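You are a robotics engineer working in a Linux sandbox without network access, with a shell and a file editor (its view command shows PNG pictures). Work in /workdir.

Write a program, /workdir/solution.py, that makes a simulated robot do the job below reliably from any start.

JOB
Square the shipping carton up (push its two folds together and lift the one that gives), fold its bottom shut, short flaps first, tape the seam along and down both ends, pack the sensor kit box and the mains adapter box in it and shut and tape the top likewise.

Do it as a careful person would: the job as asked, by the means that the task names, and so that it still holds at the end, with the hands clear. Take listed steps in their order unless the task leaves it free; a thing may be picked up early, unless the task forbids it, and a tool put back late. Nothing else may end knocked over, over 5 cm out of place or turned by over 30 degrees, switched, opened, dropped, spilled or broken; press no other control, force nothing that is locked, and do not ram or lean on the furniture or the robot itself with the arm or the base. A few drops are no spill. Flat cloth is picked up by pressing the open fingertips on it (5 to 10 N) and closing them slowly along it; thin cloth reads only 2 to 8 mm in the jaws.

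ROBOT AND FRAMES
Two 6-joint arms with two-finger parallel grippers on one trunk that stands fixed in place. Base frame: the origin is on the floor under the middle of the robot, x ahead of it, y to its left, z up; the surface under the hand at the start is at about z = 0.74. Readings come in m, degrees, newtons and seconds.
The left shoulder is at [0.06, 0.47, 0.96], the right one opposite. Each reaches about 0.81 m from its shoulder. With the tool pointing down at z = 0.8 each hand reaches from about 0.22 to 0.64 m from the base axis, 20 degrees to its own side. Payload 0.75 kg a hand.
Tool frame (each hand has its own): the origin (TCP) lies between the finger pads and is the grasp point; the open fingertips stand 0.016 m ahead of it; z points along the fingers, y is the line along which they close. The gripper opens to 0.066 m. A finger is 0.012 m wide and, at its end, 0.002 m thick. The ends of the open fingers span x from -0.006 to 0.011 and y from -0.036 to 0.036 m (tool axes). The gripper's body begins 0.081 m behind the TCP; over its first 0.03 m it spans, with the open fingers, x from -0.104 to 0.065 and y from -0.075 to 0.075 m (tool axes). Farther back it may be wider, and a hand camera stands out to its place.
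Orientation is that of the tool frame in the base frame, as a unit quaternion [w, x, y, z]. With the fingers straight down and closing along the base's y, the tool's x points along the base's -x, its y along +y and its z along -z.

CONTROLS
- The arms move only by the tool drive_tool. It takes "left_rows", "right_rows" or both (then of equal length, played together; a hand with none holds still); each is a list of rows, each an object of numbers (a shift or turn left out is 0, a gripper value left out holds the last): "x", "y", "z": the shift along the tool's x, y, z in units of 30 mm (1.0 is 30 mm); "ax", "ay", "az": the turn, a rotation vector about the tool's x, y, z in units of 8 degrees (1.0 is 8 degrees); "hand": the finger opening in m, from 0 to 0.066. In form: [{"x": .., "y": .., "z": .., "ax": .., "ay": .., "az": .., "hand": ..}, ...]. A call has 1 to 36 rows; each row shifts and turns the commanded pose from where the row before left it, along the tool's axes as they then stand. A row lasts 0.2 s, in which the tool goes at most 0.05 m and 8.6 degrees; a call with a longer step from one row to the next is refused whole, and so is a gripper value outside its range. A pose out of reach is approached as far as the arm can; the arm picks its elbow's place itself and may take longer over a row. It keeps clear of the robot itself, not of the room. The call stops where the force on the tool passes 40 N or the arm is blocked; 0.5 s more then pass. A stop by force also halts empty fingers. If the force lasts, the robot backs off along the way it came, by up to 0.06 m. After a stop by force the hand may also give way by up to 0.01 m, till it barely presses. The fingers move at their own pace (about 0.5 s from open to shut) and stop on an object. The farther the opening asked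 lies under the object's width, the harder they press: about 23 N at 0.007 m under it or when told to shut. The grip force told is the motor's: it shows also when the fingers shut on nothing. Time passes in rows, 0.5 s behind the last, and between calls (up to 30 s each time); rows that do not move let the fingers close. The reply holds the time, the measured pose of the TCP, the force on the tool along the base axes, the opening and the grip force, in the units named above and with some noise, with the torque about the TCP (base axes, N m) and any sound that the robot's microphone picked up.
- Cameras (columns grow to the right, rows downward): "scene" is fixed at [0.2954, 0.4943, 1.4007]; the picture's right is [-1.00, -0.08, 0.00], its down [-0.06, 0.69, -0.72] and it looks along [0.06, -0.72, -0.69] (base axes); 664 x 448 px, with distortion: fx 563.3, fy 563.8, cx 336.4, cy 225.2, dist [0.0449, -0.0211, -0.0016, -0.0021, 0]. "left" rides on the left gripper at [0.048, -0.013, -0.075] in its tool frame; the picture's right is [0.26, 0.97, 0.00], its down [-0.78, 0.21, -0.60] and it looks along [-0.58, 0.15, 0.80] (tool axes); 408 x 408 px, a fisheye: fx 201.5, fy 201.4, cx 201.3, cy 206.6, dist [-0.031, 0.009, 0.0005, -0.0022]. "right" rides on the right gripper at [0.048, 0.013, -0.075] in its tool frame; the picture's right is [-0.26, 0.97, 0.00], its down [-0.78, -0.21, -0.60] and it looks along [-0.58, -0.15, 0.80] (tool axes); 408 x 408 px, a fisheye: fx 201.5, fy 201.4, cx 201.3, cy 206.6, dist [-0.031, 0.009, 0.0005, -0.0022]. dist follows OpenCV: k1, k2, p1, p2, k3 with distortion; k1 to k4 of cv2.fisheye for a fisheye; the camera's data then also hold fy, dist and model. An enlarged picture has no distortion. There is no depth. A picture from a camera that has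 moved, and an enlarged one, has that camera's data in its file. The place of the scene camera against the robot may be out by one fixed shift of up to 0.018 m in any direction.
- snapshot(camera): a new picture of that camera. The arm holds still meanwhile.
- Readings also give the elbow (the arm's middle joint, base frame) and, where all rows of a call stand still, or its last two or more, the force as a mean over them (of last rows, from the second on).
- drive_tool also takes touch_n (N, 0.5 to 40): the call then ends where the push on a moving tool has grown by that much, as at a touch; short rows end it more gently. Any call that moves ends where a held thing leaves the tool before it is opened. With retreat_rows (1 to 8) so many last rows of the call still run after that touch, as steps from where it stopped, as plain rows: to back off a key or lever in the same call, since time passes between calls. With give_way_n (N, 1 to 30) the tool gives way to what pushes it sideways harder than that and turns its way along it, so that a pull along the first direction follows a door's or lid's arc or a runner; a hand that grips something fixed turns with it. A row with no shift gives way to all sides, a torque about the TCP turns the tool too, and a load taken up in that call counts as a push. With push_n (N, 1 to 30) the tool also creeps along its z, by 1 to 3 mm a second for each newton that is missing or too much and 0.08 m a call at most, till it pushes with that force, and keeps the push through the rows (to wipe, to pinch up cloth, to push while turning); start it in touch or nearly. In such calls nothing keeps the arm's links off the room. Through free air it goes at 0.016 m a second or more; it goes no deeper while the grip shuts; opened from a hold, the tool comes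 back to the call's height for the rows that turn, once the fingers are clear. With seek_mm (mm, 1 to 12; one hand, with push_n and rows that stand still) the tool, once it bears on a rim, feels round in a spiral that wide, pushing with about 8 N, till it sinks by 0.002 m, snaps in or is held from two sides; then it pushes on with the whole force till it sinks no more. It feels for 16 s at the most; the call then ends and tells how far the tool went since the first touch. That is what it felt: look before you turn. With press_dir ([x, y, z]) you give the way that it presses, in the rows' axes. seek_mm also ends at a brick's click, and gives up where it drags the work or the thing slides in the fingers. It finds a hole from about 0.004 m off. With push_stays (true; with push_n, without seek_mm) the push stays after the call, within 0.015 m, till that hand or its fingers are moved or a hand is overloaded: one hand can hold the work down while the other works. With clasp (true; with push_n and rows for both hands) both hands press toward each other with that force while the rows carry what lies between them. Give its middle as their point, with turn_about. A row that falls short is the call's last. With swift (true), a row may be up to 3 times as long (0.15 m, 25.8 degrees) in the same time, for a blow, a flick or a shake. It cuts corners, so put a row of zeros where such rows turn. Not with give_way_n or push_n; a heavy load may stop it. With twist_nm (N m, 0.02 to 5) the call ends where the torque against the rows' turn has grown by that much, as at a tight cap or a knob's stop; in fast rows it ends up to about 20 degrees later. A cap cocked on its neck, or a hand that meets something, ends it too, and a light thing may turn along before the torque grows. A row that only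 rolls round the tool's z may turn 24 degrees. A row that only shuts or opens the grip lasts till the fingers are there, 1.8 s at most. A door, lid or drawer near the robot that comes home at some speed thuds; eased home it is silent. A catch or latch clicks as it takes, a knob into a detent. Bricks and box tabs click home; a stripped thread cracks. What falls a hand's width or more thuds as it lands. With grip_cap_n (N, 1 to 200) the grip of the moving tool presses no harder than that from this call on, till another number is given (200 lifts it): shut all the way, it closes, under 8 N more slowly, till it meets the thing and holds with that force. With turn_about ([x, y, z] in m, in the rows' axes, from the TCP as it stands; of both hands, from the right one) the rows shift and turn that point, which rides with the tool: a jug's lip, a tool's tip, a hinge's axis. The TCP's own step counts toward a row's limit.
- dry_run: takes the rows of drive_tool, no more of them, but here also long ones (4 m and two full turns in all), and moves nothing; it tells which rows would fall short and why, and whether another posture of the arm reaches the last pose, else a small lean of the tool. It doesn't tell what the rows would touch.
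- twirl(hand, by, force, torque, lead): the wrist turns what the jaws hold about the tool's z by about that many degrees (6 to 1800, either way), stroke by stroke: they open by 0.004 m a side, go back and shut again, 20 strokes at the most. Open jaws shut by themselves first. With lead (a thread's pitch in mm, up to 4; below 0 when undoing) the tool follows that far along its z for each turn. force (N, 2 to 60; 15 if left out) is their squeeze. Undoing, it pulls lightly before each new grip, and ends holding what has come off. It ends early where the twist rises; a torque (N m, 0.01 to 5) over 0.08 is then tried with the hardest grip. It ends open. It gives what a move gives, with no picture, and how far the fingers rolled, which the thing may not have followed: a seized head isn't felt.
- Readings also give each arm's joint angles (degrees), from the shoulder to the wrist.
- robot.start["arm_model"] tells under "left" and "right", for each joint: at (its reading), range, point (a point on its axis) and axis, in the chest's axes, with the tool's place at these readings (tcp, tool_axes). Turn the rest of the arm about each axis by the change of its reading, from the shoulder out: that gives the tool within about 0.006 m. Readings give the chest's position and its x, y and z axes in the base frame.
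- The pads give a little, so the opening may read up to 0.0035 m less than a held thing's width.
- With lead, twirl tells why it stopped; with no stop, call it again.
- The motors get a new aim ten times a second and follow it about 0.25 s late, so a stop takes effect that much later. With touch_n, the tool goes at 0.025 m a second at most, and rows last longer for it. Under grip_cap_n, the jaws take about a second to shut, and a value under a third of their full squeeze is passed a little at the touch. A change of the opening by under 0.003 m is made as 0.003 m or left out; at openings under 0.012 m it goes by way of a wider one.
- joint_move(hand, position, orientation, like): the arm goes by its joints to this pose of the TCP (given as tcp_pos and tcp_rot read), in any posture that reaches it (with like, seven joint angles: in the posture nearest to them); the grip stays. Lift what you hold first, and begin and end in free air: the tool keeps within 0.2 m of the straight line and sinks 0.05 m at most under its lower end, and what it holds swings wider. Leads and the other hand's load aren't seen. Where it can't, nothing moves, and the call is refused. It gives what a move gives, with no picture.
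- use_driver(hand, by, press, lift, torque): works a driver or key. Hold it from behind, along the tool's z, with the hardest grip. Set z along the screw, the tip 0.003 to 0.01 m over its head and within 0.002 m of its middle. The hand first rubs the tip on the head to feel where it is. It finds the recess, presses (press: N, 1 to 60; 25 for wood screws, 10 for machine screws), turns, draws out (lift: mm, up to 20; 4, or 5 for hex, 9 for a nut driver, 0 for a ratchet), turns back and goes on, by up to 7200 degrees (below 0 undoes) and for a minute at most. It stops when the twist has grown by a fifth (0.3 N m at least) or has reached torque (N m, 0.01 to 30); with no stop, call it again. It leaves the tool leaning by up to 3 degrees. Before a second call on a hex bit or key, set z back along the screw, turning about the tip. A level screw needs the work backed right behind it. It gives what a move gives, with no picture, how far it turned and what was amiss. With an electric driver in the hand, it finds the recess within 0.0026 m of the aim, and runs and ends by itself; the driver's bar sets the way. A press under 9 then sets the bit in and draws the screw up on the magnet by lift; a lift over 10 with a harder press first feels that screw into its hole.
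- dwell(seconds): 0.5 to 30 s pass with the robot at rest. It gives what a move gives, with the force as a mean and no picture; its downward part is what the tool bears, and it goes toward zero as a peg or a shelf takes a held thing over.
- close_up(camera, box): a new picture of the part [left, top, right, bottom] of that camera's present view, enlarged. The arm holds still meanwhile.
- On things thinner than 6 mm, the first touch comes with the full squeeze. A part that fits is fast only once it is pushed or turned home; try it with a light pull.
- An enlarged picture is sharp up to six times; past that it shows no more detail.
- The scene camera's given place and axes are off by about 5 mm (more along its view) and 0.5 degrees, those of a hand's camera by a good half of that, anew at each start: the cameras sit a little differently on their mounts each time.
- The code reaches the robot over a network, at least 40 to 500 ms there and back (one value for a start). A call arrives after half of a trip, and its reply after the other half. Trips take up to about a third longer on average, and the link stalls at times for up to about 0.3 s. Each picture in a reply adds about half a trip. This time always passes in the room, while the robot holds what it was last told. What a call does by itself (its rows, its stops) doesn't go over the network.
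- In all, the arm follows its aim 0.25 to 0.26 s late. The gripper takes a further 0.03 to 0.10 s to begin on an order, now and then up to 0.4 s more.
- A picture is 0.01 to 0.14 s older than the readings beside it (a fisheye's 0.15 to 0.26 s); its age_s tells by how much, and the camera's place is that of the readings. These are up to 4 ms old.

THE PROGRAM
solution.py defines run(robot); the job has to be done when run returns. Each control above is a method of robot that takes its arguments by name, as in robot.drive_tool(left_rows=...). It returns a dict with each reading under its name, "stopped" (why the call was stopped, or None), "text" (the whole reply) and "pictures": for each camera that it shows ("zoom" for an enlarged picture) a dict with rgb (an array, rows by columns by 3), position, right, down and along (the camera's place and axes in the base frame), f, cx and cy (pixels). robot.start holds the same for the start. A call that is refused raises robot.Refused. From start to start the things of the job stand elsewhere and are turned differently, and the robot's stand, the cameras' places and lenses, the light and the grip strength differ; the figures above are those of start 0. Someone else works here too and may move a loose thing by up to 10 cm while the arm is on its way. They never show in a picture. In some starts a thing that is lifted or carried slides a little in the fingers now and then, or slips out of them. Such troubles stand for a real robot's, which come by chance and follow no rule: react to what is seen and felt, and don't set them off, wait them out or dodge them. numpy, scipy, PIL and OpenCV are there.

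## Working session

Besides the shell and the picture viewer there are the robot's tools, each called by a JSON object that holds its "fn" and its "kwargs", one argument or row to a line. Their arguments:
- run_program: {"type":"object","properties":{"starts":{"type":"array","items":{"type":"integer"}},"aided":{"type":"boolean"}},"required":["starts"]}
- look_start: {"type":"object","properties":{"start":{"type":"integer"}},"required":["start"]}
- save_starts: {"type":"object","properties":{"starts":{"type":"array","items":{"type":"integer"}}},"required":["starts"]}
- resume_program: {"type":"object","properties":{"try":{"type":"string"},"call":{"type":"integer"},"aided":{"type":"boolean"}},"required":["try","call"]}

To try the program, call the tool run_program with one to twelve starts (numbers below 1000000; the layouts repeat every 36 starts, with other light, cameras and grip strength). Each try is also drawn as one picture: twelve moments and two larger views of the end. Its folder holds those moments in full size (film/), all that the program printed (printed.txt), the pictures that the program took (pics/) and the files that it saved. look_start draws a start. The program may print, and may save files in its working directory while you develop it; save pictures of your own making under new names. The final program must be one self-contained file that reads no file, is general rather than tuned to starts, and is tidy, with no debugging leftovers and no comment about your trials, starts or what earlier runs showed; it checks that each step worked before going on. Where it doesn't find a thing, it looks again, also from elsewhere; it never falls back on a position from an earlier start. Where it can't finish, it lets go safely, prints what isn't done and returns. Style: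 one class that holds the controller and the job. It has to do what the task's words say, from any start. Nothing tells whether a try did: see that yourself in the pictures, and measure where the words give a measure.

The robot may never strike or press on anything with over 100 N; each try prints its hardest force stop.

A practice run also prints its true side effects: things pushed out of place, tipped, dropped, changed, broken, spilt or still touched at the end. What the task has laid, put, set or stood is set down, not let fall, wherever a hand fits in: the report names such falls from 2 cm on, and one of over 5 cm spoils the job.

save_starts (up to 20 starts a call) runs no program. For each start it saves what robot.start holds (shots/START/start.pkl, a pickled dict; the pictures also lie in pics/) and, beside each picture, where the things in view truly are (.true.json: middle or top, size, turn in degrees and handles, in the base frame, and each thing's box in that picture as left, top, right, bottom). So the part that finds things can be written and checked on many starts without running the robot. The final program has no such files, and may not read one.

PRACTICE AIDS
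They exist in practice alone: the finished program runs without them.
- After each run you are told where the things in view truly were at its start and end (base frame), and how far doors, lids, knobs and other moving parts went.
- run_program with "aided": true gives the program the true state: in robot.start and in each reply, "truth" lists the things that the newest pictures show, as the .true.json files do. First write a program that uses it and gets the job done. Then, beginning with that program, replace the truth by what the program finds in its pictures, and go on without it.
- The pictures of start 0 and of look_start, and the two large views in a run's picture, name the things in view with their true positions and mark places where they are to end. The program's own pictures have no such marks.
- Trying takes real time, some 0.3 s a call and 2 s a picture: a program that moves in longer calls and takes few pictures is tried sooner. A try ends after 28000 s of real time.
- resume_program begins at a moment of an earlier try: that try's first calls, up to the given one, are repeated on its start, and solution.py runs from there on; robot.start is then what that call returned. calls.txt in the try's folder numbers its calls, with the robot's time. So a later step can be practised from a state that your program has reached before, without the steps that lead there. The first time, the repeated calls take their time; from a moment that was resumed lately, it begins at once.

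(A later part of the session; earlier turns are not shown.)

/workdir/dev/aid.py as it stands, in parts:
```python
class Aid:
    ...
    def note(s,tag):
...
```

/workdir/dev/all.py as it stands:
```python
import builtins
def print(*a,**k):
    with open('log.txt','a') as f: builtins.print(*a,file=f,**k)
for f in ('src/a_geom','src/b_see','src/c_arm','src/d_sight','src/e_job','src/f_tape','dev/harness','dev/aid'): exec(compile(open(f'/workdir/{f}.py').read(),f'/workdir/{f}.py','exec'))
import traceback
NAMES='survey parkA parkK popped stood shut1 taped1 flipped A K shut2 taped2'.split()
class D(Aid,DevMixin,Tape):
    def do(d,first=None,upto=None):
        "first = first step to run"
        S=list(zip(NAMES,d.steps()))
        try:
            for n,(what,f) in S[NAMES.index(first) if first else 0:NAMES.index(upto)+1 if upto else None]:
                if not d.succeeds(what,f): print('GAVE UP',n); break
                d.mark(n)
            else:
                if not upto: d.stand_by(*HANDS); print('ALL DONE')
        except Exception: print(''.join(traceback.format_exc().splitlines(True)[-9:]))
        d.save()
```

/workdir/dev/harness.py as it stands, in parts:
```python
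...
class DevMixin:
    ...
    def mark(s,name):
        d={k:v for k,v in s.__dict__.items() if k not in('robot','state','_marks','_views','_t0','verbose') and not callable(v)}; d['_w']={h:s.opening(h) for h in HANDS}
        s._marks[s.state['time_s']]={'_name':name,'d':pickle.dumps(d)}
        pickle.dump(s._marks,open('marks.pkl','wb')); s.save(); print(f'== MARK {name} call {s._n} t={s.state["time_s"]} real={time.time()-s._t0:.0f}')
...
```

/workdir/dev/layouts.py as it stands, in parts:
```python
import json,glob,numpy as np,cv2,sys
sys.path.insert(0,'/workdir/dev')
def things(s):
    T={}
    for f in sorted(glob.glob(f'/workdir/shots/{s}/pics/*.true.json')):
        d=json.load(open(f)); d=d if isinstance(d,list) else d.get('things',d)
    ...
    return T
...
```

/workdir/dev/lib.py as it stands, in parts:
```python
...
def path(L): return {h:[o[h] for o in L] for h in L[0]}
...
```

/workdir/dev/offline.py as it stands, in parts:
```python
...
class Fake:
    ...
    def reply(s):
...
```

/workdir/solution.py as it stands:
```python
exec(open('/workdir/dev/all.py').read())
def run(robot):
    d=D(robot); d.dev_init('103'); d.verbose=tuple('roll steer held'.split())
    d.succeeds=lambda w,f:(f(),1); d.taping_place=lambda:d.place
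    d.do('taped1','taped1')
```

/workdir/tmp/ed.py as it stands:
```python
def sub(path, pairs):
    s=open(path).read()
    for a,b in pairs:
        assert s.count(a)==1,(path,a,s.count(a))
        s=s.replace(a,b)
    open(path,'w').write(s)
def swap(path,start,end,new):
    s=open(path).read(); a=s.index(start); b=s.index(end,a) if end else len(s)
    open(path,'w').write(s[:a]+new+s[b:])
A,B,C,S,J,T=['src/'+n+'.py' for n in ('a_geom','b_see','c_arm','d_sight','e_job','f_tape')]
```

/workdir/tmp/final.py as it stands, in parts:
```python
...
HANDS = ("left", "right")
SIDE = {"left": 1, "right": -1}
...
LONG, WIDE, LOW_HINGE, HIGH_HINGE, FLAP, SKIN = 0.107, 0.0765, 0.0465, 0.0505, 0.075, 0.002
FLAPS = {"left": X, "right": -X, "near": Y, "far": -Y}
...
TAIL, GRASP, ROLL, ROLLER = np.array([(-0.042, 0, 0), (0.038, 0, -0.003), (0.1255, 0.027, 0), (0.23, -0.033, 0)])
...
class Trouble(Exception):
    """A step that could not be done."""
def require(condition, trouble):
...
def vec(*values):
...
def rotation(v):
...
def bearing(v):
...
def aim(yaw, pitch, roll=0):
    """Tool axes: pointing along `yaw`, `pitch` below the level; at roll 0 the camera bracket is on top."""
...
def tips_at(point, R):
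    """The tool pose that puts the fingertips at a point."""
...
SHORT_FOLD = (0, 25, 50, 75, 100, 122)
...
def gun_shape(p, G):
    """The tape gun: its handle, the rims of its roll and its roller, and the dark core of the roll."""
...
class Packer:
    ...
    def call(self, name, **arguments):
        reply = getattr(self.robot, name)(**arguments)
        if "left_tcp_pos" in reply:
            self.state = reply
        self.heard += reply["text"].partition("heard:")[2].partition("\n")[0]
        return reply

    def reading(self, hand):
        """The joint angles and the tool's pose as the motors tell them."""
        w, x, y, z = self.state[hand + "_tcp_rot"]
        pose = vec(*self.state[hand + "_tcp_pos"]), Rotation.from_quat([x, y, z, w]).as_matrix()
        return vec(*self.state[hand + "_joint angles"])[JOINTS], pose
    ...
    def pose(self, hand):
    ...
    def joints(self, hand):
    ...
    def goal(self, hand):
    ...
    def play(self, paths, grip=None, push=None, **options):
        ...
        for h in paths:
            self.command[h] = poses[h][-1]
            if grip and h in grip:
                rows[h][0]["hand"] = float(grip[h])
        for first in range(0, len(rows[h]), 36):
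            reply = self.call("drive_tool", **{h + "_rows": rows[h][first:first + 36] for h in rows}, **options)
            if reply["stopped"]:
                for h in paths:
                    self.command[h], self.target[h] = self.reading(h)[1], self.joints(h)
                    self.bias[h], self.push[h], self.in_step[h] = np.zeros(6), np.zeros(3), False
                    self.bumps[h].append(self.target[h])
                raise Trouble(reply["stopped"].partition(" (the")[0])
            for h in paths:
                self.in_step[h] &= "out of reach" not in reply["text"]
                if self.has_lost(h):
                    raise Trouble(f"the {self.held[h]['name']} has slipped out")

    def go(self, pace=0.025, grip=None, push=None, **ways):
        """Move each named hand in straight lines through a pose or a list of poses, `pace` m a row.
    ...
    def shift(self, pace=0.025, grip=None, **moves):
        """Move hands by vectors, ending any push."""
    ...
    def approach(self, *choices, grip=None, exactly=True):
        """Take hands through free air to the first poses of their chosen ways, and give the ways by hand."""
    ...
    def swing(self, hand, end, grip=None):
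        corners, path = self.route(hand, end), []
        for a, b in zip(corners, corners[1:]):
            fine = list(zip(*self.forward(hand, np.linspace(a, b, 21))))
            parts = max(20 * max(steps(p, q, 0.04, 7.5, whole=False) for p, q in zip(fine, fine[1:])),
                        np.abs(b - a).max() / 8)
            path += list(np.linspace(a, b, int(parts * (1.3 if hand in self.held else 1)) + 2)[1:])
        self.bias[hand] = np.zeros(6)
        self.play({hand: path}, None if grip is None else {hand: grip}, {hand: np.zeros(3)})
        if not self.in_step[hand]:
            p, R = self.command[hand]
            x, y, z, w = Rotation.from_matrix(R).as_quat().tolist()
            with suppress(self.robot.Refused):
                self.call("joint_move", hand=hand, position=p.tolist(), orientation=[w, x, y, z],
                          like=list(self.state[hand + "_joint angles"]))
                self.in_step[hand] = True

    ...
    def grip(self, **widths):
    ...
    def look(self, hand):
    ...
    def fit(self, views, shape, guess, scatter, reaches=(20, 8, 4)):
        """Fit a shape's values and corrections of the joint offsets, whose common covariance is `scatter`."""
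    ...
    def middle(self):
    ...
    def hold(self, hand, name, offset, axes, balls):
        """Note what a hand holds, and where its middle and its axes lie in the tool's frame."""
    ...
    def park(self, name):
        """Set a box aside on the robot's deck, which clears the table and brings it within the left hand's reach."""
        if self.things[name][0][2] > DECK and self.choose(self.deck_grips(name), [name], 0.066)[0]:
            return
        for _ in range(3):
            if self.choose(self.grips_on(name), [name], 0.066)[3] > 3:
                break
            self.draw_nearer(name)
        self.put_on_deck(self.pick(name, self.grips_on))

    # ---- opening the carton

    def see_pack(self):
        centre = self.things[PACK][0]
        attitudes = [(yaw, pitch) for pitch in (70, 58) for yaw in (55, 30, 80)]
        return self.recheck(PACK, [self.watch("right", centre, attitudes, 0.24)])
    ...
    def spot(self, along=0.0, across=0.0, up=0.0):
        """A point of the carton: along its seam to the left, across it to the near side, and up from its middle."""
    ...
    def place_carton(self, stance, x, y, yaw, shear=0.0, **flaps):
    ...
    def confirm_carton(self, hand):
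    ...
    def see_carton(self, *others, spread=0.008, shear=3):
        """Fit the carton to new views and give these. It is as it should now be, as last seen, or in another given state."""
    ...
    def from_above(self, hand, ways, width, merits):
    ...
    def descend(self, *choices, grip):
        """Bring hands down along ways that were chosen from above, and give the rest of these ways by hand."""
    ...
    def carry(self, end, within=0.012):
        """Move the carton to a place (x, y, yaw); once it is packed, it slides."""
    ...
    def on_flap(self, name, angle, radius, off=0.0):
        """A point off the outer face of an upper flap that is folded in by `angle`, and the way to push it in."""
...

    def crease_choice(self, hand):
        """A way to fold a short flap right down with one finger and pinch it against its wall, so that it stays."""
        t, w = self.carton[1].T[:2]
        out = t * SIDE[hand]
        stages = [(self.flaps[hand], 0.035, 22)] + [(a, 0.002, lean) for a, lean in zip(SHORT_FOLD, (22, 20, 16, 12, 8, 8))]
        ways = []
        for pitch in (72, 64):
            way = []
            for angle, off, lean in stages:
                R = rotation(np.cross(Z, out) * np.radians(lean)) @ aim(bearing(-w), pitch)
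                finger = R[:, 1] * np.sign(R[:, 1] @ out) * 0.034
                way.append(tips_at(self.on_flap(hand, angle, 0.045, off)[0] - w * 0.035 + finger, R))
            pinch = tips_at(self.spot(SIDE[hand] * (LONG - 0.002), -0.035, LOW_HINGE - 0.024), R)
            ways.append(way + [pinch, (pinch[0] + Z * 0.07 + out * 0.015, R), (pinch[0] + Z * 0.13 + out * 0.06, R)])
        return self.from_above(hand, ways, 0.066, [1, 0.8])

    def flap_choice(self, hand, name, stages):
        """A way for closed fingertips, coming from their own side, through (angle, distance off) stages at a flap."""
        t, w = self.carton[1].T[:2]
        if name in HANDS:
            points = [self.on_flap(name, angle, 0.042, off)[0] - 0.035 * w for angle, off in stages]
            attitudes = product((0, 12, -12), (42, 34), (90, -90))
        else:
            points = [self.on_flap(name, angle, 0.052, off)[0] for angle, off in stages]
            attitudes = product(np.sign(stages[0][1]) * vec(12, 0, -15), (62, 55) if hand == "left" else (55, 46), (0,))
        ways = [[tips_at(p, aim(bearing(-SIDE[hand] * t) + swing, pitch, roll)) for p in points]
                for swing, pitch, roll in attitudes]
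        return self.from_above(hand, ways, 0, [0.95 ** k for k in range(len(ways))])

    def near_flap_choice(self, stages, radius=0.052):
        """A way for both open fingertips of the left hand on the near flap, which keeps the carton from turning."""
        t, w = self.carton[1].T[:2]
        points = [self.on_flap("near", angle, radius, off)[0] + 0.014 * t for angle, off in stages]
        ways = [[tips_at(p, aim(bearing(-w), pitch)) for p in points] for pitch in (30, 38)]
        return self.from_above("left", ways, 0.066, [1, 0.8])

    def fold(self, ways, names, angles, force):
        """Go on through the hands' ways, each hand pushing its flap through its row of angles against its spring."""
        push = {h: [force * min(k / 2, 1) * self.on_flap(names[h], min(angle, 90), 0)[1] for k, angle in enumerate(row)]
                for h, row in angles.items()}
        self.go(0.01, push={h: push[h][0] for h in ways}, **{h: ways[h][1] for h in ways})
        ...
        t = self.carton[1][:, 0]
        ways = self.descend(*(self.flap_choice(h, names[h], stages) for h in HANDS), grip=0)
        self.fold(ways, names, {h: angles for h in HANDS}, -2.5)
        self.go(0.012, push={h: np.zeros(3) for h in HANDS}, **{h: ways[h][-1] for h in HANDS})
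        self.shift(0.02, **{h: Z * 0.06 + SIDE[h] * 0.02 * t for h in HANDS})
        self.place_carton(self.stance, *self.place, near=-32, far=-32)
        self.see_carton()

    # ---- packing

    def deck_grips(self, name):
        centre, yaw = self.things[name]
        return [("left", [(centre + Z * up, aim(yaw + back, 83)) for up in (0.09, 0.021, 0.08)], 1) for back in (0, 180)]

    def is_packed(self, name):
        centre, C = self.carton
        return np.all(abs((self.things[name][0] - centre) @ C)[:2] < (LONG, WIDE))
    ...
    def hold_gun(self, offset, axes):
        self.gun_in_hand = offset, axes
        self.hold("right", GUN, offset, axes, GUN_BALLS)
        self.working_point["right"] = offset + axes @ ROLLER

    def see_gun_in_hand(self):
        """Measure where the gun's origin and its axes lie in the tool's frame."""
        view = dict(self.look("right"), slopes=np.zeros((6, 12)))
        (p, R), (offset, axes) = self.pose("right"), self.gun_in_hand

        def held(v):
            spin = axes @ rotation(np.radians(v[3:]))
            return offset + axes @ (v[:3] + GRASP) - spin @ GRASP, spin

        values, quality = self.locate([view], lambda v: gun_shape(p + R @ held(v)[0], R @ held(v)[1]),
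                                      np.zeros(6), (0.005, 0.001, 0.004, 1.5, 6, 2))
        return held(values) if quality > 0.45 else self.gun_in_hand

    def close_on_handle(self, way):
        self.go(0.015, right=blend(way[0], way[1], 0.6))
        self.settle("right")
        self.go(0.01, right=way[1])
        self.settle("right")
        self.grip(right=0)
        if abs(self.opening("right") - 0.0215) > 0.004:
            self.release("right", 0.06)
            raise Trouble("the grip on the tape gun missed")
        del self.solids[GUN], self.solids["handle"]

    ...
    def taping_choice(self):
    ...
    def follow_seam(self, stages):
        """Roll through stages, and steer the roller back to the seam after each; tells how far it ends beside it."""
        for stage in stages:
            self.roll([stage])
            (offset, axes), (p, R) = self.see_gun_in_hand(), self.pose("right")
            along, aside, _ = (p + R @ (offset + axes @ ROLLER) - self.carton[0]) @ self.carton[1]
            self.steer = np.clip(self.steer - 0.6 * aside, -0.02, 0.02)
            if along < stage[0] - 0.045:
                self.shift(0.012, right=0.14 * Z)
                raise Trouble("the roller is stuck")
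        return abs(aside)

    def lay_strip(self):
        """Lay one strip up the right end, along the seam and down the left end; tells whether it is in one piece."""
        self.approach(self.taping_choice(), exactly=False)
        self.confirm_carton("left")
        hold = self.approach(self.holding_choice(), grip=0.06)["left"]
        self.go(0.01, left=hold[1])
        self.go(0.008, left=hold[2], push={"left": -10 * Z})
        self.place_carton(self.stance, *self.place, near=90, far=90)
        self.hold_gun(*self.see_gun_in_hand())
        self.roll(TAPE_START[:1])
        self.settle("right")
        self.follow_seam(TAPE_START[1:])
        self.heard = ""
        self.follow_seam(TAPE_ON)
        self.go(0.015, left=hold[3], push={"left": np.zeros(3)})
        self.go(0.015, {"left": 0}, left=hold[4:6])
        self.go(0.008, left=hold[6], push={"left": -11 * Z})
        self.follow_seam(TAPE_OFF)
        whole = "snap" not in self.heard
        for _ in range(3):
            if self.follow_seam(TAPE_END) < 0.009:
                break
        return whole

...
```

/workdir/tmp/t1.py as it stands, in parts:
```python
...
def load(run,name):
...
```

```bash
cd /workdir && cp -r src old/src_103 && cat > tmp/e.py <<'E'
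from ed import *
sub(C,[('''        self.heard += reply["text"].partition("heard:")[2].partition("\\n")[0]
        return reply
''','''        self.heard += reply["text"].partition("heard:")[2].partition("\\n")[0]
        for h in HANDS if reply.get("stopped") else ():
            self.command[h], self.target[h] = self.reading(h)[1], self.joints(h)
            self.bias[h], self.push[h], self.in_step[h] = np.zeros(6), np.zeros(3), False
        return reply
'''),('''                    self.command[h], self.target[h] = self.reading(h)[1], self.joints(h)
                    self.bias[h], self.push[h], self.in_step[h] = np.zeros(6), np.zeros(3), False
                    self.bumps[h]''','''                    self.bumps[h]'''),
('''        if not self.in_step[hand]:
''','''        if not self.in_step[hand] or np.linalg.norm(self.pose(hand)[0] - self.goal(hand)[0]) > 0.015:
''')])
swap(J,'    def crease_choice(self, hand):','    # ---- packing','''    def crease_choice(self, hand):
        """A way to fold a short flap right down with one finger and pinch it against its wall, so that it stays."""
        t, w = self.carton[1].T[:2]
        out = t * SIDE[hand]
        stages = [(0, 0.035, 22)] + [(a, 0.002, lean) for a, lean in zip(SHORT_FOLD, (22, 20, 16, 12, 8, 8))]
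        ways = []
        for pitch in (72, 64):
            way = []
            for angle, off, lean in stages:
                R = rotation(np.cross(Z, out) * np.radians(lean)) @ aim(bearing(-w), pitch)
                finger = R[:, 1] * np.sign(R[:, 1] @ out) * 0.034
                way.append(tips_at(self.on_flap(hand, angle, 0.045, off)[0] - w * 0.035 + finger, R))
            pinch = tips_at(self.spot(SIDE[hand] * (LONG - 0.002), -0.035, LOW_HINGE - 0.024), R)
            ways.append(way + [pinch, (pinch[0] + Z * 0.07 + out * 0.015, R), (pinch[0] + Z * 0.13 + out * 0.06, R)])
        return self.from_above(hand, ways, 0.066, [1, 0.8])

    def reach_flaps(self, **flaps):
        """Bring hands to flaps, each given as its name and its (angle, radius, distance off) stages; gives their ways.

        Closed fingertips come from their own side; two open ones on the near flap keep the carton from turning."""
        t, w = self.carton[1].T[:2]
        ways = {}
        for hand, (name, stages) in flaps.items():
            points = np.array([self.on_flap(name, *stage)[0] for stage in stages])
            outside, yaw, width = np.sign(stages[0][2]), bearing(-SIDE[hand] * t), 0
            if name in HANDS:
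                points, attitudes = points - 0.035 * w, product(yaw + vec(0, 12, -12), (42, 34), (90, -90))
            elif name == "near" and outside > 0:
                points, attitudes, width = points + 0.014 * t, product([bearing(-w)], (30, 38)), 0.066
            else:
                attitudes = product(yaw + outside * vec(12, 0, -15), (62, 55, 46))
            options = [[tips_at(p, aim(*attitude)) for p in points] for attitude in attitudes]
            choice = self.from_above(hand, options, width, [0.95 ** k for k in range(len(options))])
            ways.update(self.descend(choice, grip=width))
        return ways

    def back(self, hand, wall):
        """Put a hand against a wall, so that the carton can't slide away from the other; gives the way off."""
        off = 0.007 if wall == "far" else 0.001
        clear, backing = self.reach_flaps(**{hand: (wall, [(0, -0.014, 0.035), (0, -0.014, off)])})[hand]
        self.go(0.008, **{hand: backing})
        return {hand: [clear, (clear[0] + Z * 0.05, clear[1])]}

    def fold(self, ways, names, angles, force):
        """Go on through the hands' ways, pushing flaps through a row of angles; a hand without a way pushes back."""
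        push = {h: np.array([force * min(k, 1) * self.on_flap(names[h], min(angle, 90), 0)[1] for k, angle in enumerate(angles)])
                for h in ways}
        self.go(0.01, **{h: ways[h][1] for h in ways})
        self.note("fold 0")
        ways = {h: ways[h][1:len(angles) + 1] for h in ways}
        for h, mate in zip(HANDS, HANDS[::-1]):
            if h not in ways:
                ways[h], push[h] = [self.goal(h)] * len(angles), self.push[h] - push[mate] * (0.8, 0.8, 0)
        self.go(0.009, push=push, **ways)
        self.note("fold end")

    def crease(self, hand):
        """Fold a short flap right down, and keep it pinched against its wall; gives the way off."""
        ways = self.descend(self.crease_choice(hand), grip=0.066)
        self.fold(ways, {hand: hand}, SHORT_FOLD, 3.5)
        self.go(0.01, push={hand: np.zeros(3)}, **{hand: ways[hand][-3]})
        self.note("short down")
        self.grip(**{hand: 0.004})
        self.note("pinched")
        self.place_carton(self.stance, *self.place, **{hand: 98})
        return {hand: ways[hand][-2:]}

    def fold_flap(self, hand, name, last=90):
        """Fold a flap down and stay on it, pressing the carton to the table; gives the way off."""
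        radius = 0.042 if name in HANDS else 0.056
        angles = np.linspace(np.clip(self.flaps[name] - 15, -12, 20), last, 6)
        stages = [(min(angles[0], self.flaps[name]), 0.04)] + [(a, 0.004) for a in angles] + [(65, 0.005), (40, 0.015), (25, 0.05)]
        ways = self.reach_flaps(**{hand: (name, [(angle, radius, off) for angle, off in stages])})
        self.fold(ways, {hand: name}, angles, 3.5)
        self.go(push={hand: -8 * Z}, **{hand: [self.goal(hand)] * 2})
        self.place_carton(self.stance, *self.place, **{name: last})
        self.note("long down")
        return {hand: ways[hand][-3:]}

    def fold_short_flaps(self):
        """Fold the left flap against the right hand, then the right flap while the left wall is pinched.

        Over the boxes the right flap can't be creased, so there the right hand stays on it."""
        self.carry(self.middle(), 0.025)
        if max(self.flaps["near"], self.flaps["far"]) > 10:
            self.splay_long_flaps()
        backing, off = self.back("right", "right"), self.crease("left")
        self.go(0.015, **backing)
        if self.packed:
            self.fold_flap("right", "right", 116)
        else:
            off.update(self.crease("right"))
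        self.grip(**dict.fromkeys(off, 0.066))
        self.go(0.02, **off)

    def let_up(self, ways, hand, name):
        """Leave a long flap, which springs back halfway, and check that the hand had it right down."""
        tips = self.tips(hand)
        self.go(0.012, push={h: np.zeros(3) for h in ways}, **ways)
        self.place_carton(self.stance, *self.place, **{n: 50 for n in ("near", "far") if self.flaps[n] > 80})
        self.last_seen = []
        self.see_carton()
        _, across, up = (tips - self.carton[0]) @ self.carton[1]
        if 'DRAW' in globals(): print('   let up', name, round(1000 * (WIDE - across * FLAPS[name][1])), round(1000 * (up - HIGH_HINGE)))
        down = np.degrees(np.arctan2(WIDE - across * FLAPS[name][1], max(up - HIGH_HINGE - 0.006, 0.008))) > 62
        self.place_carton(self.stance, *self.place, **{name: 50 if down else 15})
        self.last_seen = []
        require(down, f"the {name} flap didn't go down")

    def folded(self, *names):
        return all(self.flaps[name] > (68 if name in HANDS else 32) for name in names)

    def shut_bottom(self):
        """The empty carton slides easily, so one hand always backs it against the other."""
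        if not self.folded(*HANDS):
            self.fold_short_flaps()
            self.see_carton()
            self.mark('short')
        require(self.folded(*HANDS), "a short flap stands out")
        for hand, name, mate, wall in (("right", "far", "left", "near"), ("left", "near", "right", "far")):
            if not self.folded(name):
                self.carry(self.middle(), 0.025)
                self.let_up({**self.back(mate, wall), **self.fold_flap(hand, name)}, hand, name)

    def shut_top(self):
        """The right hand holds its flap until the near flap keeps it in."""
        if not self.folded("near"):
            self.fold_short_flaps()
            off = self.fold_flap("left", "near")
            self.shift(0.012, right=0.04 * Z - 0.06 * self.carton[1][:, 0])
            self.place_carton(self.stance, *self.place, right=90)
            self.let_up(off, "left", "near")
            self.mark('near')
        if not self.folded("far"):
            self.carry(self.middle(), 0.04)
            self.let_up({**self.fold_flap("left", "near"), **self.fold_flap("right", "far")}, "right", "far")

    def splay_long_flaps(self):
        """Bend the long flaps outwards, so that a hand fits into the carton."""
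        names, angles = {"left": "near", "right": "far"}, (0, -25, -50, -72)
        stages = [(a, 0.052, -0.007) for a in angles] + [(-25, 0.052, -0.03)]
        t = self.carton[1][:, 0]
        ways = self.reach_flaps(**{h: (name, [(max(self.flaps[name], 0), 0.052, -0.03)] + stages) for h, name in names.items()})
        self.fold(ways, names, angles, -2.5)
        self.go(0.012, push={h: np.zeros(3) for h in HANDS}, **{h: ways[h][-1] for h in HANDS})
        self.shift(0.02, **{h: Z * 0.06 + SIDE[h] * 0.02 * t for h in HANDS})
        self.place_carton(self.stance, *self.place, near=-32, far=-32)
        self.see_carton()

''')
swap(T,'    def see_gun_in_hand(self):','    def close_on_handle','''    def see_gun_in_hand(self):
        """Measure where the gun's origin and its axes lie in the tool's frame; tells whether it showed well."""
        view = dict(self.look("right"), slopes=np.zeros((6, 12)))
        (p, R), (offset, axes) = self.pose("right"), self.gun_seen
        scatter = block_diag(np.diag([0.007, 0.001, 0.006, 1.5, 6, 2]) ** 2, self.doubt)

        def held(v):
            spin = axes @ rotation(np.radians(v[3:6]))
            return offset + axes @ (v[:3] + GRASP) - spin @ GRASP, spin

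        best = 0.6
        for droop in (0, 8, -8, 16):
            values, _, quality = self.fit([view], lambda v: gun_shape(p + R @ held(v)[0], R @ held(v)[1]),
                                          vec(0, 0, 0, 0, droop, 0), scatter, (45, 22, 10, 4))
            if 'DRAW' in globals() and (quality > best or not droop): self._hand = values[:6] * (1000, 1000, 1000, 1, 1, 1), quality
            if quality > best:
                best, self.gun_seen = quality, held(values)
            if best > 0.7:
                break
        return best > 0.6

''')
sub(T,[('''        self.gun_in_hand = offset, axes
        self.hold("right"''','''        self.gun_in_hand = self.gun_seen = offset, axes
        self.hold("right"'''),
('''            (offset, axes), (p, R) = self.see_gun_in_hand(), self.pose("right")
''','''            self.see_gun_in_hand()
            (offset, axes), (p, R) = self.gun_seen, self.pose("right")
'''),
('''        self.approach(self.taping_choice(), exactly=False)
        self.confirm_carton("left")
''','''        for _ in range(3):
            self.approach(self.taping_choice(), exactly=False)
            if self.see_gun_in_hand():
                break
            self.shift(right=0.05 * Z)
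        else:
            raise Trouble("can't make out the tape gun in the hand")
        self.note("steer 0 0")
        self.hold_gun(*self.gun_seen)
        self.confirm_carton("left")
'''),
('''        self.hold_gun(*self.see_gun_in_hand())
''','')])
E
PYTHONPATH=tmp python tmp/e.py && python build.py tmp/final.py && grep -n "taping_choice\|TAPE_START" src/*.py; grep -E "^\[[0-9]+\] -?0\.|steer|held" runs/104_start14/log.txt | cut -c1-170 | head -50
```

```text
1773 lines; longest 142
src/a_geom.py:148:TAPE_START = [(-0.16, 0.003, -20, 0, 0), (-0.135, 0.003, -20, 0, 0), (-0.1213, 0.003, -20, 2.5, 0), (-0.1213, 0.025, -20, 2.5, 1.5)]
src/f_tape.py:155:    def taping_choice(self):
src/f_tape.py:156:        way = [self.roller_at(*stage[:3]) for stage in TAPE_START + TAPE_ON + TAPE_OFF + TAPE_END + TAPE_CLEAR]
src/f_tape.py:166:            score = min(self.taping_choice()[3], self.holding_choice()[3], 8)
src/f_tape.py:209:            self.approach(self.taping_choice(), exactly=False)
src/f_tape.py:223:        self.roll(TAPE_START[:1])
src/f_tape.py:225:        self.follow_seam(TAPE_START[1:])
[258] held wall 87 l94 r94 f90 b90 c=[ 0.388 -0.154  0.866] yaw=125 tilt=90       l dp=[ 2.  3. 10.] F=[ 2. -3. 16.] w=0.0601 r dp=[  1. -37.  15.] F=[-4.  1. -4.] w=0.02
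[261] -0.16 0.003 -20 0 | true -196 -36 31 axle t,z 6 -12 | read -188 -1 18 axle 5 -4 | piv -1 8 1 F -5 -6 -4 car -0 8 1 -1 
[267] -0.135 0.003 -20 0 | true -164 -46 27 axle t,z 7 -10 | read -157 -10 14 axle 4 -3 | piv 1 8 1 F -3 -6 -4 car -0 8 1 -1 
         steer -10 6 1 0 -1 0 -1 -1 0.49
[270] -0.1213 0.003 -20 0 | true -127 -40 31 axle t,z 4 -10 | read -121 -6 18 axle 3 -3 | piv -0 8 1 F -4 -5 -4 car -0 8 1 -1 
         steer -6 10 1 0 -2 1 -1 -1 0.48
[273] -0.1213 0.025 -20 0 | true -127 -35 56 axle t,z 5 -10 | read -118 -1 43 axle 3 -3 | piv -1 8 1 F 0 -1 -8 car -0 8 1 -1 
         steer -2 11 0 -0 0 1 0 -0 0.49
[276] -0.1213 0.05 -20 0 | true -128 -31 82 axle t,z 5 -10 | read -120 2 69 axle 4 -3 | piv -1 8 1 F -1 -1 -7 car -0 8 1 -1 
         steer 3 9 -1 0 0 1 -0 -0 0.46
[279] -0.1213 0.069 -20 0 | true -145 -30 98 axle t,z 4 -11 | read -135 2 86 axle 4 -3 | piv -2 7 2 F 0 0 -7 car -0 8 1 -1 
         steer 0 9 0 -0 0 -0 1 0 0.48
[282] -0.105 0.07 -15 0 | true -128 -34 101 axle t,z 5 -11 | read -120 -0 87 axle 4 -4 | piv -0 8 1 F -3 -6 -2 car -0 8 1 -1 
         steer -8 14 1 -0 -2 0 2 -0 0.47
[285] -0.095 0.0648 -10 0 | true -118 -22 85 axle t,z 1 -10 | read -111 9 71 axle 3 -2 | piv -2 7 2 F -2 -6 -2 car -0 8 1 -1 
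         steer -3 16 1 -0 -0 -1 4 1 0.46
[288] -0.06 0.0648 0 0 | true -76 -22 87 axle t,z -2 -10 | read -73 8 71 axle 4 -2 | piv -4 8 2 F -2 -5 -3 car -0 8 1 -1 
         steer 8 11 1 0 -2 0 2 0 0.44
[291] -0.02 0.0648 15 0 | true -24 -39 100 axle t,z 1 -12 | read -25 -6 78 axle 5 -4 | piv -2 8 1 F -3 4 -8 car -0 8 1 -1 
         steer -17 20 4 -0 -2 -1 3 -0 0.47
[297] 0.01 0.0648 19 0 | true 4 -29 100 axle t,z -2 -13 | read 11 -0 78 axle 5 -5 | piv -1 8 1 F -3 5 -6 car 11 4 1 -4 
         steer -16 20 3 -1 -0 -1 5 0 0.46
[300] 0.04 0.0648 23 0 | true 36 -29 101 axle t,z -3 -13 | read 40 -3 79 axle 5 -6 | piv -1 8 1 F -4 5 -5 car 11 4 1 -4 
         steer 2 19 1 -0 -2 -0 -2 -1 0.45
[303] 0.07 0.0648 28 0 | true 61 -31 102 axle t,z -4 -13 | read 63 -8 80 axle 6 -6 | piv -2 8 1 F -7 6 -4 car 11 4 1 -4 
         steer -11 20 0 0 -0 1 1 0 0.47
[306] 0.097 0.0648 38 0 | true 62 -31 106 axle t,z -1 -12 | read 68 -13 82 axle 8 -7 | piv 0 6 3 F -12 5 -6 car 11 4 1 -4 
         steer -3 20 2 -0 -2 -0 -3 2 0.47
[309] 0.111 0.065 46 0 | true 107 -11 101 axle t,z -1 -8 | read 104 -10 84 axle 4 -8 | piv -1 1 0 F -8 6 -5 car 11 4 1 -4 
         steer -10 20 2 -0 -1 0 -7 0 0.45
[312] 0.1218 0.056 53 0 | true 103 -13 105 axle t,z -1 -8 | read 99 -15 89 axle 5 -9 | piv -1 1 1 F -11 7 -1 car 11 4 1 -4 
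         steer 9 15 2 -0 -0 1 -7 1 0.5
[315] 0.1213 0.049 58 0 | true 96 -13 106 axle t,z 0 -7 | read 91 -18 91 axle 5 -8 | piv -1 -0 2 F -7 7 1 car 11 4 1 -4 
         steer -1 15 3 -0 -2 -0 -6 2 0.5
[318] 0.1213 0.038 62 0 | true 92 -15 106 axle t,z 2 -8 | read 86 -21 90 axle 6 -9 | piv -1 -1 2 F -5 7 5 car 11 4 1 -4 
         steer 14 7 2 -0 -1 0 -11 2 0.46
[321] 0.1213 0.028 62 0 | true 100 -9 69 axle t,z 6 -3 | read 90 -29 59 axle 6 -7 | piv -1 -6 0 F -6 6 -3 car 11 7 1 -4 
         steer -29 20 4 -0 -4 1 -2 3 0.45
[324] 0.1213 0.019 62 0 | true 96 -3 66 axle t,z 6 -4 | read 85 -21 56 axle 5 -8 | piv -1 -6 0 F 9 -6 1 car 11 7 1 -4 
         steer -3 20 2 -0 -1 0 -5 3 0.45
[327] 0.1213 0.012 62 0 | true 95 -4 66 axle t,z 5 -5 | read 86 -22 55 axle 5 -8 | piv -1 -6 1 F 1 1 5 car 11 5 1 -4 
[329] 0.1213 0.013 52 0 | true 101 -1 67 axle t,z 3 -4 | read 97 -21 51 axle 4 -8 | piv -1 -6 2 F 9 -3 2 car 11 5 1 -4 
[331] 0.1213 0.014 44 0 | true 107 3 66 axle t,z 3 -3 | read 103 -20 51 axle 4 -8 | piv -1 -6 1 F 12 -4 2 car 11 5 1 -5 
[333] 0.1213 0.014 37 0 | true 110 -1 66 axle t,z 2 -3 | read 107 -21 49 axle 3 -8 | piv -1 -6 1 F 10 -5 1 car 9 5 1 -4 
[335] 0.155 0.019 38 0 | true 155 3 60 axle t,z 2 -3 | read 150 -20 44 axle 4 -8 | piv -1 -6 0 F -8 4 -5 car 9 5 1 -4 
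[337] 0.15 0.09 25 0 | true 143 12 131 axle t,z 1 -1 | read 144 -11 113 axle 4 -7 | piv -1 -6 0 F 2 -1 -7 car 9 5 1 -4 
[340] -0.08 0.11 0 0 | true -115 18 143 axle t,z -2 2 | read -102 10 128 axle 5 -5 | piv -3 -7 1 F 1 4 -8 car 9 5 1 -4 
```

```bash
cd /workdir && head -22 runs/103_start12/log.txt | cut -c1-160; python - <<'E'
import sys; sys.path.insert(0,'dev')
import layouts, numpy as np
for s in range(36):
    T=layouts.things(s)
    g=lambda k:(f"{T[k]['centre'][0]:.2f},{T[k]['centre'][1]:+.2f} {T[k]['yaw']:4.0f}" if k in T else '     ?      ')
    b=T.get('shipping carton back wall'); l=T.get('shipping carton left wall')
    pk='?'
    if b and l:
        d=np.subtract(b['centre'],l['centre']); y=np.degrees(np.arctan2(d[1],d[0])); c=np.array(b['centre'][:2])-0.075*d[:2]/np.linalg.norm(d[:2]); pk=f'{c[0]:.2f},{c[1]:+.2f} {y:4.0f}'
    h=T.get('red tape gun'); 
    print(f'{s:2d} kit',g('sensor kit box'),'ad',g('mains adapter box'),'pack',pk,'gun',f"{h['handles'][0][0]:.2f},{h['handles'][0][1]:.2f} {h['yaw']:4.0f}" if h else '?')
print([ (k,np.round(t['centre'],2).tolist(),np.round(t['size'],2).tolist()) for k,t in layouts.things(12).items() if 'carton' not in k])
E
```

```text
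== MARK survey call 22 t=36.2 real=59
   recheck mains adapter box [  0.4441   0.0976 165.4795] 0.92
   mains  err [-3. -1.] -0.5
== MARK parkA call 40 t=75.7 real=101
   recheck sensor kit box [ 0.6005  0.0884 10.6205] 0.06
Could not set the sensor kit box aside: no hand can reach.
   at call 48 89.7 ['park', 'draw_nearer', 'approach']
Could not set the sensor kit box aside: no hand can reach.
   at call 51 94.9 ['park', 'draw_nearer', 'approach']
Could not set the sensor kit box aside: no hand can reach.
   at call 54 99.0 ['park', 'draw_nearer', 'approach']
Could not set the sensor kit box aside: no hand can reach.
   at call 54 99.0 ['park', 'draw_nearer', 'approach']
Could not set the sensor kit box aside: no hand can reach.
   at call 54 99.0 ['park', 'draw_nearer', 'approach']
GAVE UP parkK
 0 kit 0.48,+0.03   50 ad 0.33,+0.07 -134 pack 0.34,-0.21  -80 gun 0.42,-0.54   17
 1 kit 0.58,+0.06  149 ad 0.33,+0.05    2 pack 0.37,-0.20 -115 gun 0.39,-0.50   22
 2 kit 0.60,+0.17  -23 ad 0.41,+0.12 -165 pack 0.43,-0.14  -93 gun ?
 3 kit 0.42,+0.16   -7 ad 0.57,+0.13   -2 pack 0.35,-0.13  -62 gun ?
 4 kit 0.37,+0.15    2 ad 0.32,+0.07    9 pack 0.47,-0.17  -54 gun ?
 5 kit 0.60,+0.15    5 ad 0.33,+0.15  144 pack 0.51,-0.16  -76 gun ?
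 6 kit 0.60,+0.08   90 ad 0.33,+0.13  146 pack 0.38,-0.14  -90 gun ?
 7 kit 0.59,+0.10  -71 ad 0.63,-0.13  -15 pack 0.43,-0.19 -101 gun ?
 8 kit 0.56,+0.03  124 ad 0.35,+0.14  126 pack 0.31,-0.14  -87 gun ?
 9 kit 0.63,+0.09   86 ad 0.50,+0.18  149 pack 0.45,-0.13  -90 gun ?
10 kit 0.62,+0.17   36 ad 0.45,+0.15  169 pack 0.47,-0.11  -83 gun ?
11 kit 0.57,+0.02  119 ad 0.35,+0.15  -57 pack 0.43,-0.19  -67 gun ?
12 kit 0.67,+0.11   12 ad 0.45,+0.10  166 pack 0.39,-0.17  -76 gun ?
13 kit 0.65,+0.10  167 ad 0.45,+0.11   88 pack 0.31,-0.05  -82 gun ?
14 kit 0.56,+0.09 -118 ad 0.36,+0.05 -177 pack 0.42,-0.21  -82 gun ?
15 kit 0.39,+0.09  147 ad 0.59,+0.08   89 pack 0.48,-0.17  -56 gun 0.36,-0.52   16
16 kit 0.53,+0.07  166 ad 0.56,+0.17  -99 pack 0.34,-0.12 -108 gun ?
17 kit 0.57,+0.00 -118 ad 0.32,+0.05  147 pack 0.44,-0.28  -80 gun ?
18 kit 0.59,-0.05  163 ad 0.48,+0.07  139 pack 0.38,-0.24  -90 gun ?
19 kit 0.46,+0.22  -77 ad 0.36,+0.24  -67 pack 0.43,-0.04  -90 gun ?
20 kit 0.53,+0.04 -173 ad 0.36,+0.08 -167 pack 0.44,-0.21  -94 gun 0.36,-0.52   -7
21 kit 0.47,+0.00  163 ad 0.31,+0.02  133 pack 0.29,-0.23 -106 gun 0.32,-0.53   13
22 kit 0.61,+0.09   70 ad 0.49,+0.12  139 pack 0.38,-0.14  -90 gun ?
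23 kit 0.36,+0.08  -57 ad 0.50,+0.00   88 pack 0.30,-0.20  -82 gun ?
24 kit 0.56,+0.18   -6 ad 0.34,+0.11 -163 pack 0.46,-0.08   10 gun 0.35,-0.37   15
25 kit 0.57,+0.00  139 ad 0.34,+0.17  -34 pack 0.38,-0.14  -90 gun ?
26 kit 0.45,+0.07  -55 ad 0.32,+0.07  156 pack 0.31,-0.19  -62 gun ?
27 kit 0.60,+0.20   45 ad 0.47,+0.22  -69 pack ? gun ?
28 kit 0.58,+0.25   30 ad 0.41,+0.24 -161 pack 0.43,-0.04  -90 gun ?
29 kit 0.56,+0.12 -165 ad 0.41,+0.14   48 pack 0.43,-0.13 -113 gun ?
30 kit 0.49,+0.17  -52 ad 0.31,+0.12   68 pack 0.46,-0.15 -114 gun ?
31 kit 0.50,+0.14  -59 ad 0.26,+0.10   -3 pack 0.40,-0.17  -93 gun ?
32 kit 0.51,+0.11  128 ad 0.38,+0.10  -18 pack 0.32,-0.17 -125 gun 0.36,-0.45   -1
33 kit 0.55,+0.12   80 ad 0.33,+0.07 -152 pack 0.37,-0.18  -58 gun ?
34 kit 0.46,+0.05  166 ad 0.32,+0.09  148 pack 0.33,-0.24 -102 gun 0.32,-0.52   -2
35 kit 0.41,+0.14   50 ad 0.30,+0.15  -92 pack 0.42,-0.16  -90 gun ?Traceback (most recent call last):
  File "<stdin>", line 12, in <module>
KeyError: 'size'
```

```bash
cd /workdir && head -14 runs/103_start7/log.txt | cut -c1-160; cat > tmp/k7.py <<'E'
exec(open('/workdir/tmp/t1.py').read())
for r in ('103_start7','103_start0','103_start3','103_start5','103_start14','103_start30','103_start24','103_start17'):
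    d=load(r,'lined') if r not in('103_start17',) else load(r,'parkK')
    print(r,'edge',round(d.edge,3),[(n[:5],d.things[n][0].round(3).tolist(),round(d.things[n][1])) for n in (ADAPTER,KIT)],[(d._truth[n]['centre'],d._truth[n]['yaw'],d._truth[n].get('tilt')) for n in (ADAPTER,KIT)])
E
python -W ignore tmp/k7.py; ls runs/103_start7/film
```

```text
== MARK survey call 22 t=33.2 real=60
   recheck mains adapter box [  0.5744  -0.0827 169.4005] 0.95
   recheck mains adapter box [  0.5771  -0.0837 169.7598] 0.89
   mains  err [8. 6.] 0.8
== MARK parkA call 47 t=86.1 real=131
   recheck sensor kit box [  0.5209   0.0927 115.1761] 0.27
   recheck sensor kit box [  0.4683   0.0972 115.389 ] 0.92
   sensor err [5. 7.] 1.4
== MARK parkK call 73 t=130.1 real=190
   recheck flat carton [   0.4373   -0.1713 -102.1176] 0.1
   flat c err [ 6. 13.] 1.3 [ 0.4036 -0.1754] -87
   recheck flat carton [  0.3918  -0.0656 -92.4521] 0.65
   flat c err [ 3. 12.] 0.1 [ 0.3918 -0.0656] -92
== MARK lined call 87 t=157.0 real=230
103_start7 edge 0.255 [('mains', [0.1, 0.08, 0.853], -120), ('senso', [0.09, -0.02, 0.853], 90)] [([0.1, 0.065, 0.853], 61.0, 0), ([0.083, -0.027, 0.874], -92.0, 25)]
103_start0 edge 0.2 [('mains', [0.1, 0.08, 0.853], 0), ('senso', [0.09, -0.02, 0.853], 60)] [([0.097, 0.077, 0.853], -180.0, 0), ([0.098, -0.025, 0.853], 60.0, 0)]
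103_start3 edge 0.2 [('mains', [0.1, 0.08, 0.853], -30), ('senso', [0.09, -0.02, 0.853], 90)] [([0.096, 0.073, 0.853], -31.0, 0), ([0.084, -0.023, 0.853], -91.0, 0)]
103_start5 edge 0.255 [('mains', [0.1, 0.08, 0.853], 120), ('senso', [0.09, -0.02, 0.853], -60)] [([0.096, 0.079, 0.853], 119.0, 0), ([0.086, -0.022, 0.853], -60.0, 0)]
103_start14 edge 0.255 [('mains', [0.1, 0.08, 0.853], 0), ('senso', [0.09, -0.02, 0.853], 0)] [([0.094, 0.078, 0.853], 180.0, 0), ([0.084, -0.021, 0.853], 180.0, 0)]
103_start30 edge 0.2 [('mains', [0.1, 0.08, 0.853], 30), ('senso', [0.09, -0.02, 0.853], 120)] [([0.102, 0.081, 0.853], 30.0, 0), ([0.095, -0.018, 0.853], -59.0, 0)]
103_start24 edge 0.195 [('mains', [0.1, 0.08, 0.853], -30), ('senso', [0.09, -0.02, 0.853], 120)] [([0.108, 0.081, 0.853], 150.0, 0), ([0.097, -0.02, 0.853], -60.0, 0)]
103_start17 edge 0.2 [('mains', [0.1, 0.08, 0.853], 120), ('senso', [0.09, -0.02, 0.853], 150)] [([0.1, 0.077, 0.853], 120.0, 0), ([0.088, -0.019, 0.853], -29.0, 0)]
00_0s.png
01_27s.png
02_59s.png
03_91s.png
04_115s.png
05_146s.png
06_181s.png
07_227s.png
08_282s.png
09_359s.png
10_451s.png
11_540s.png
```

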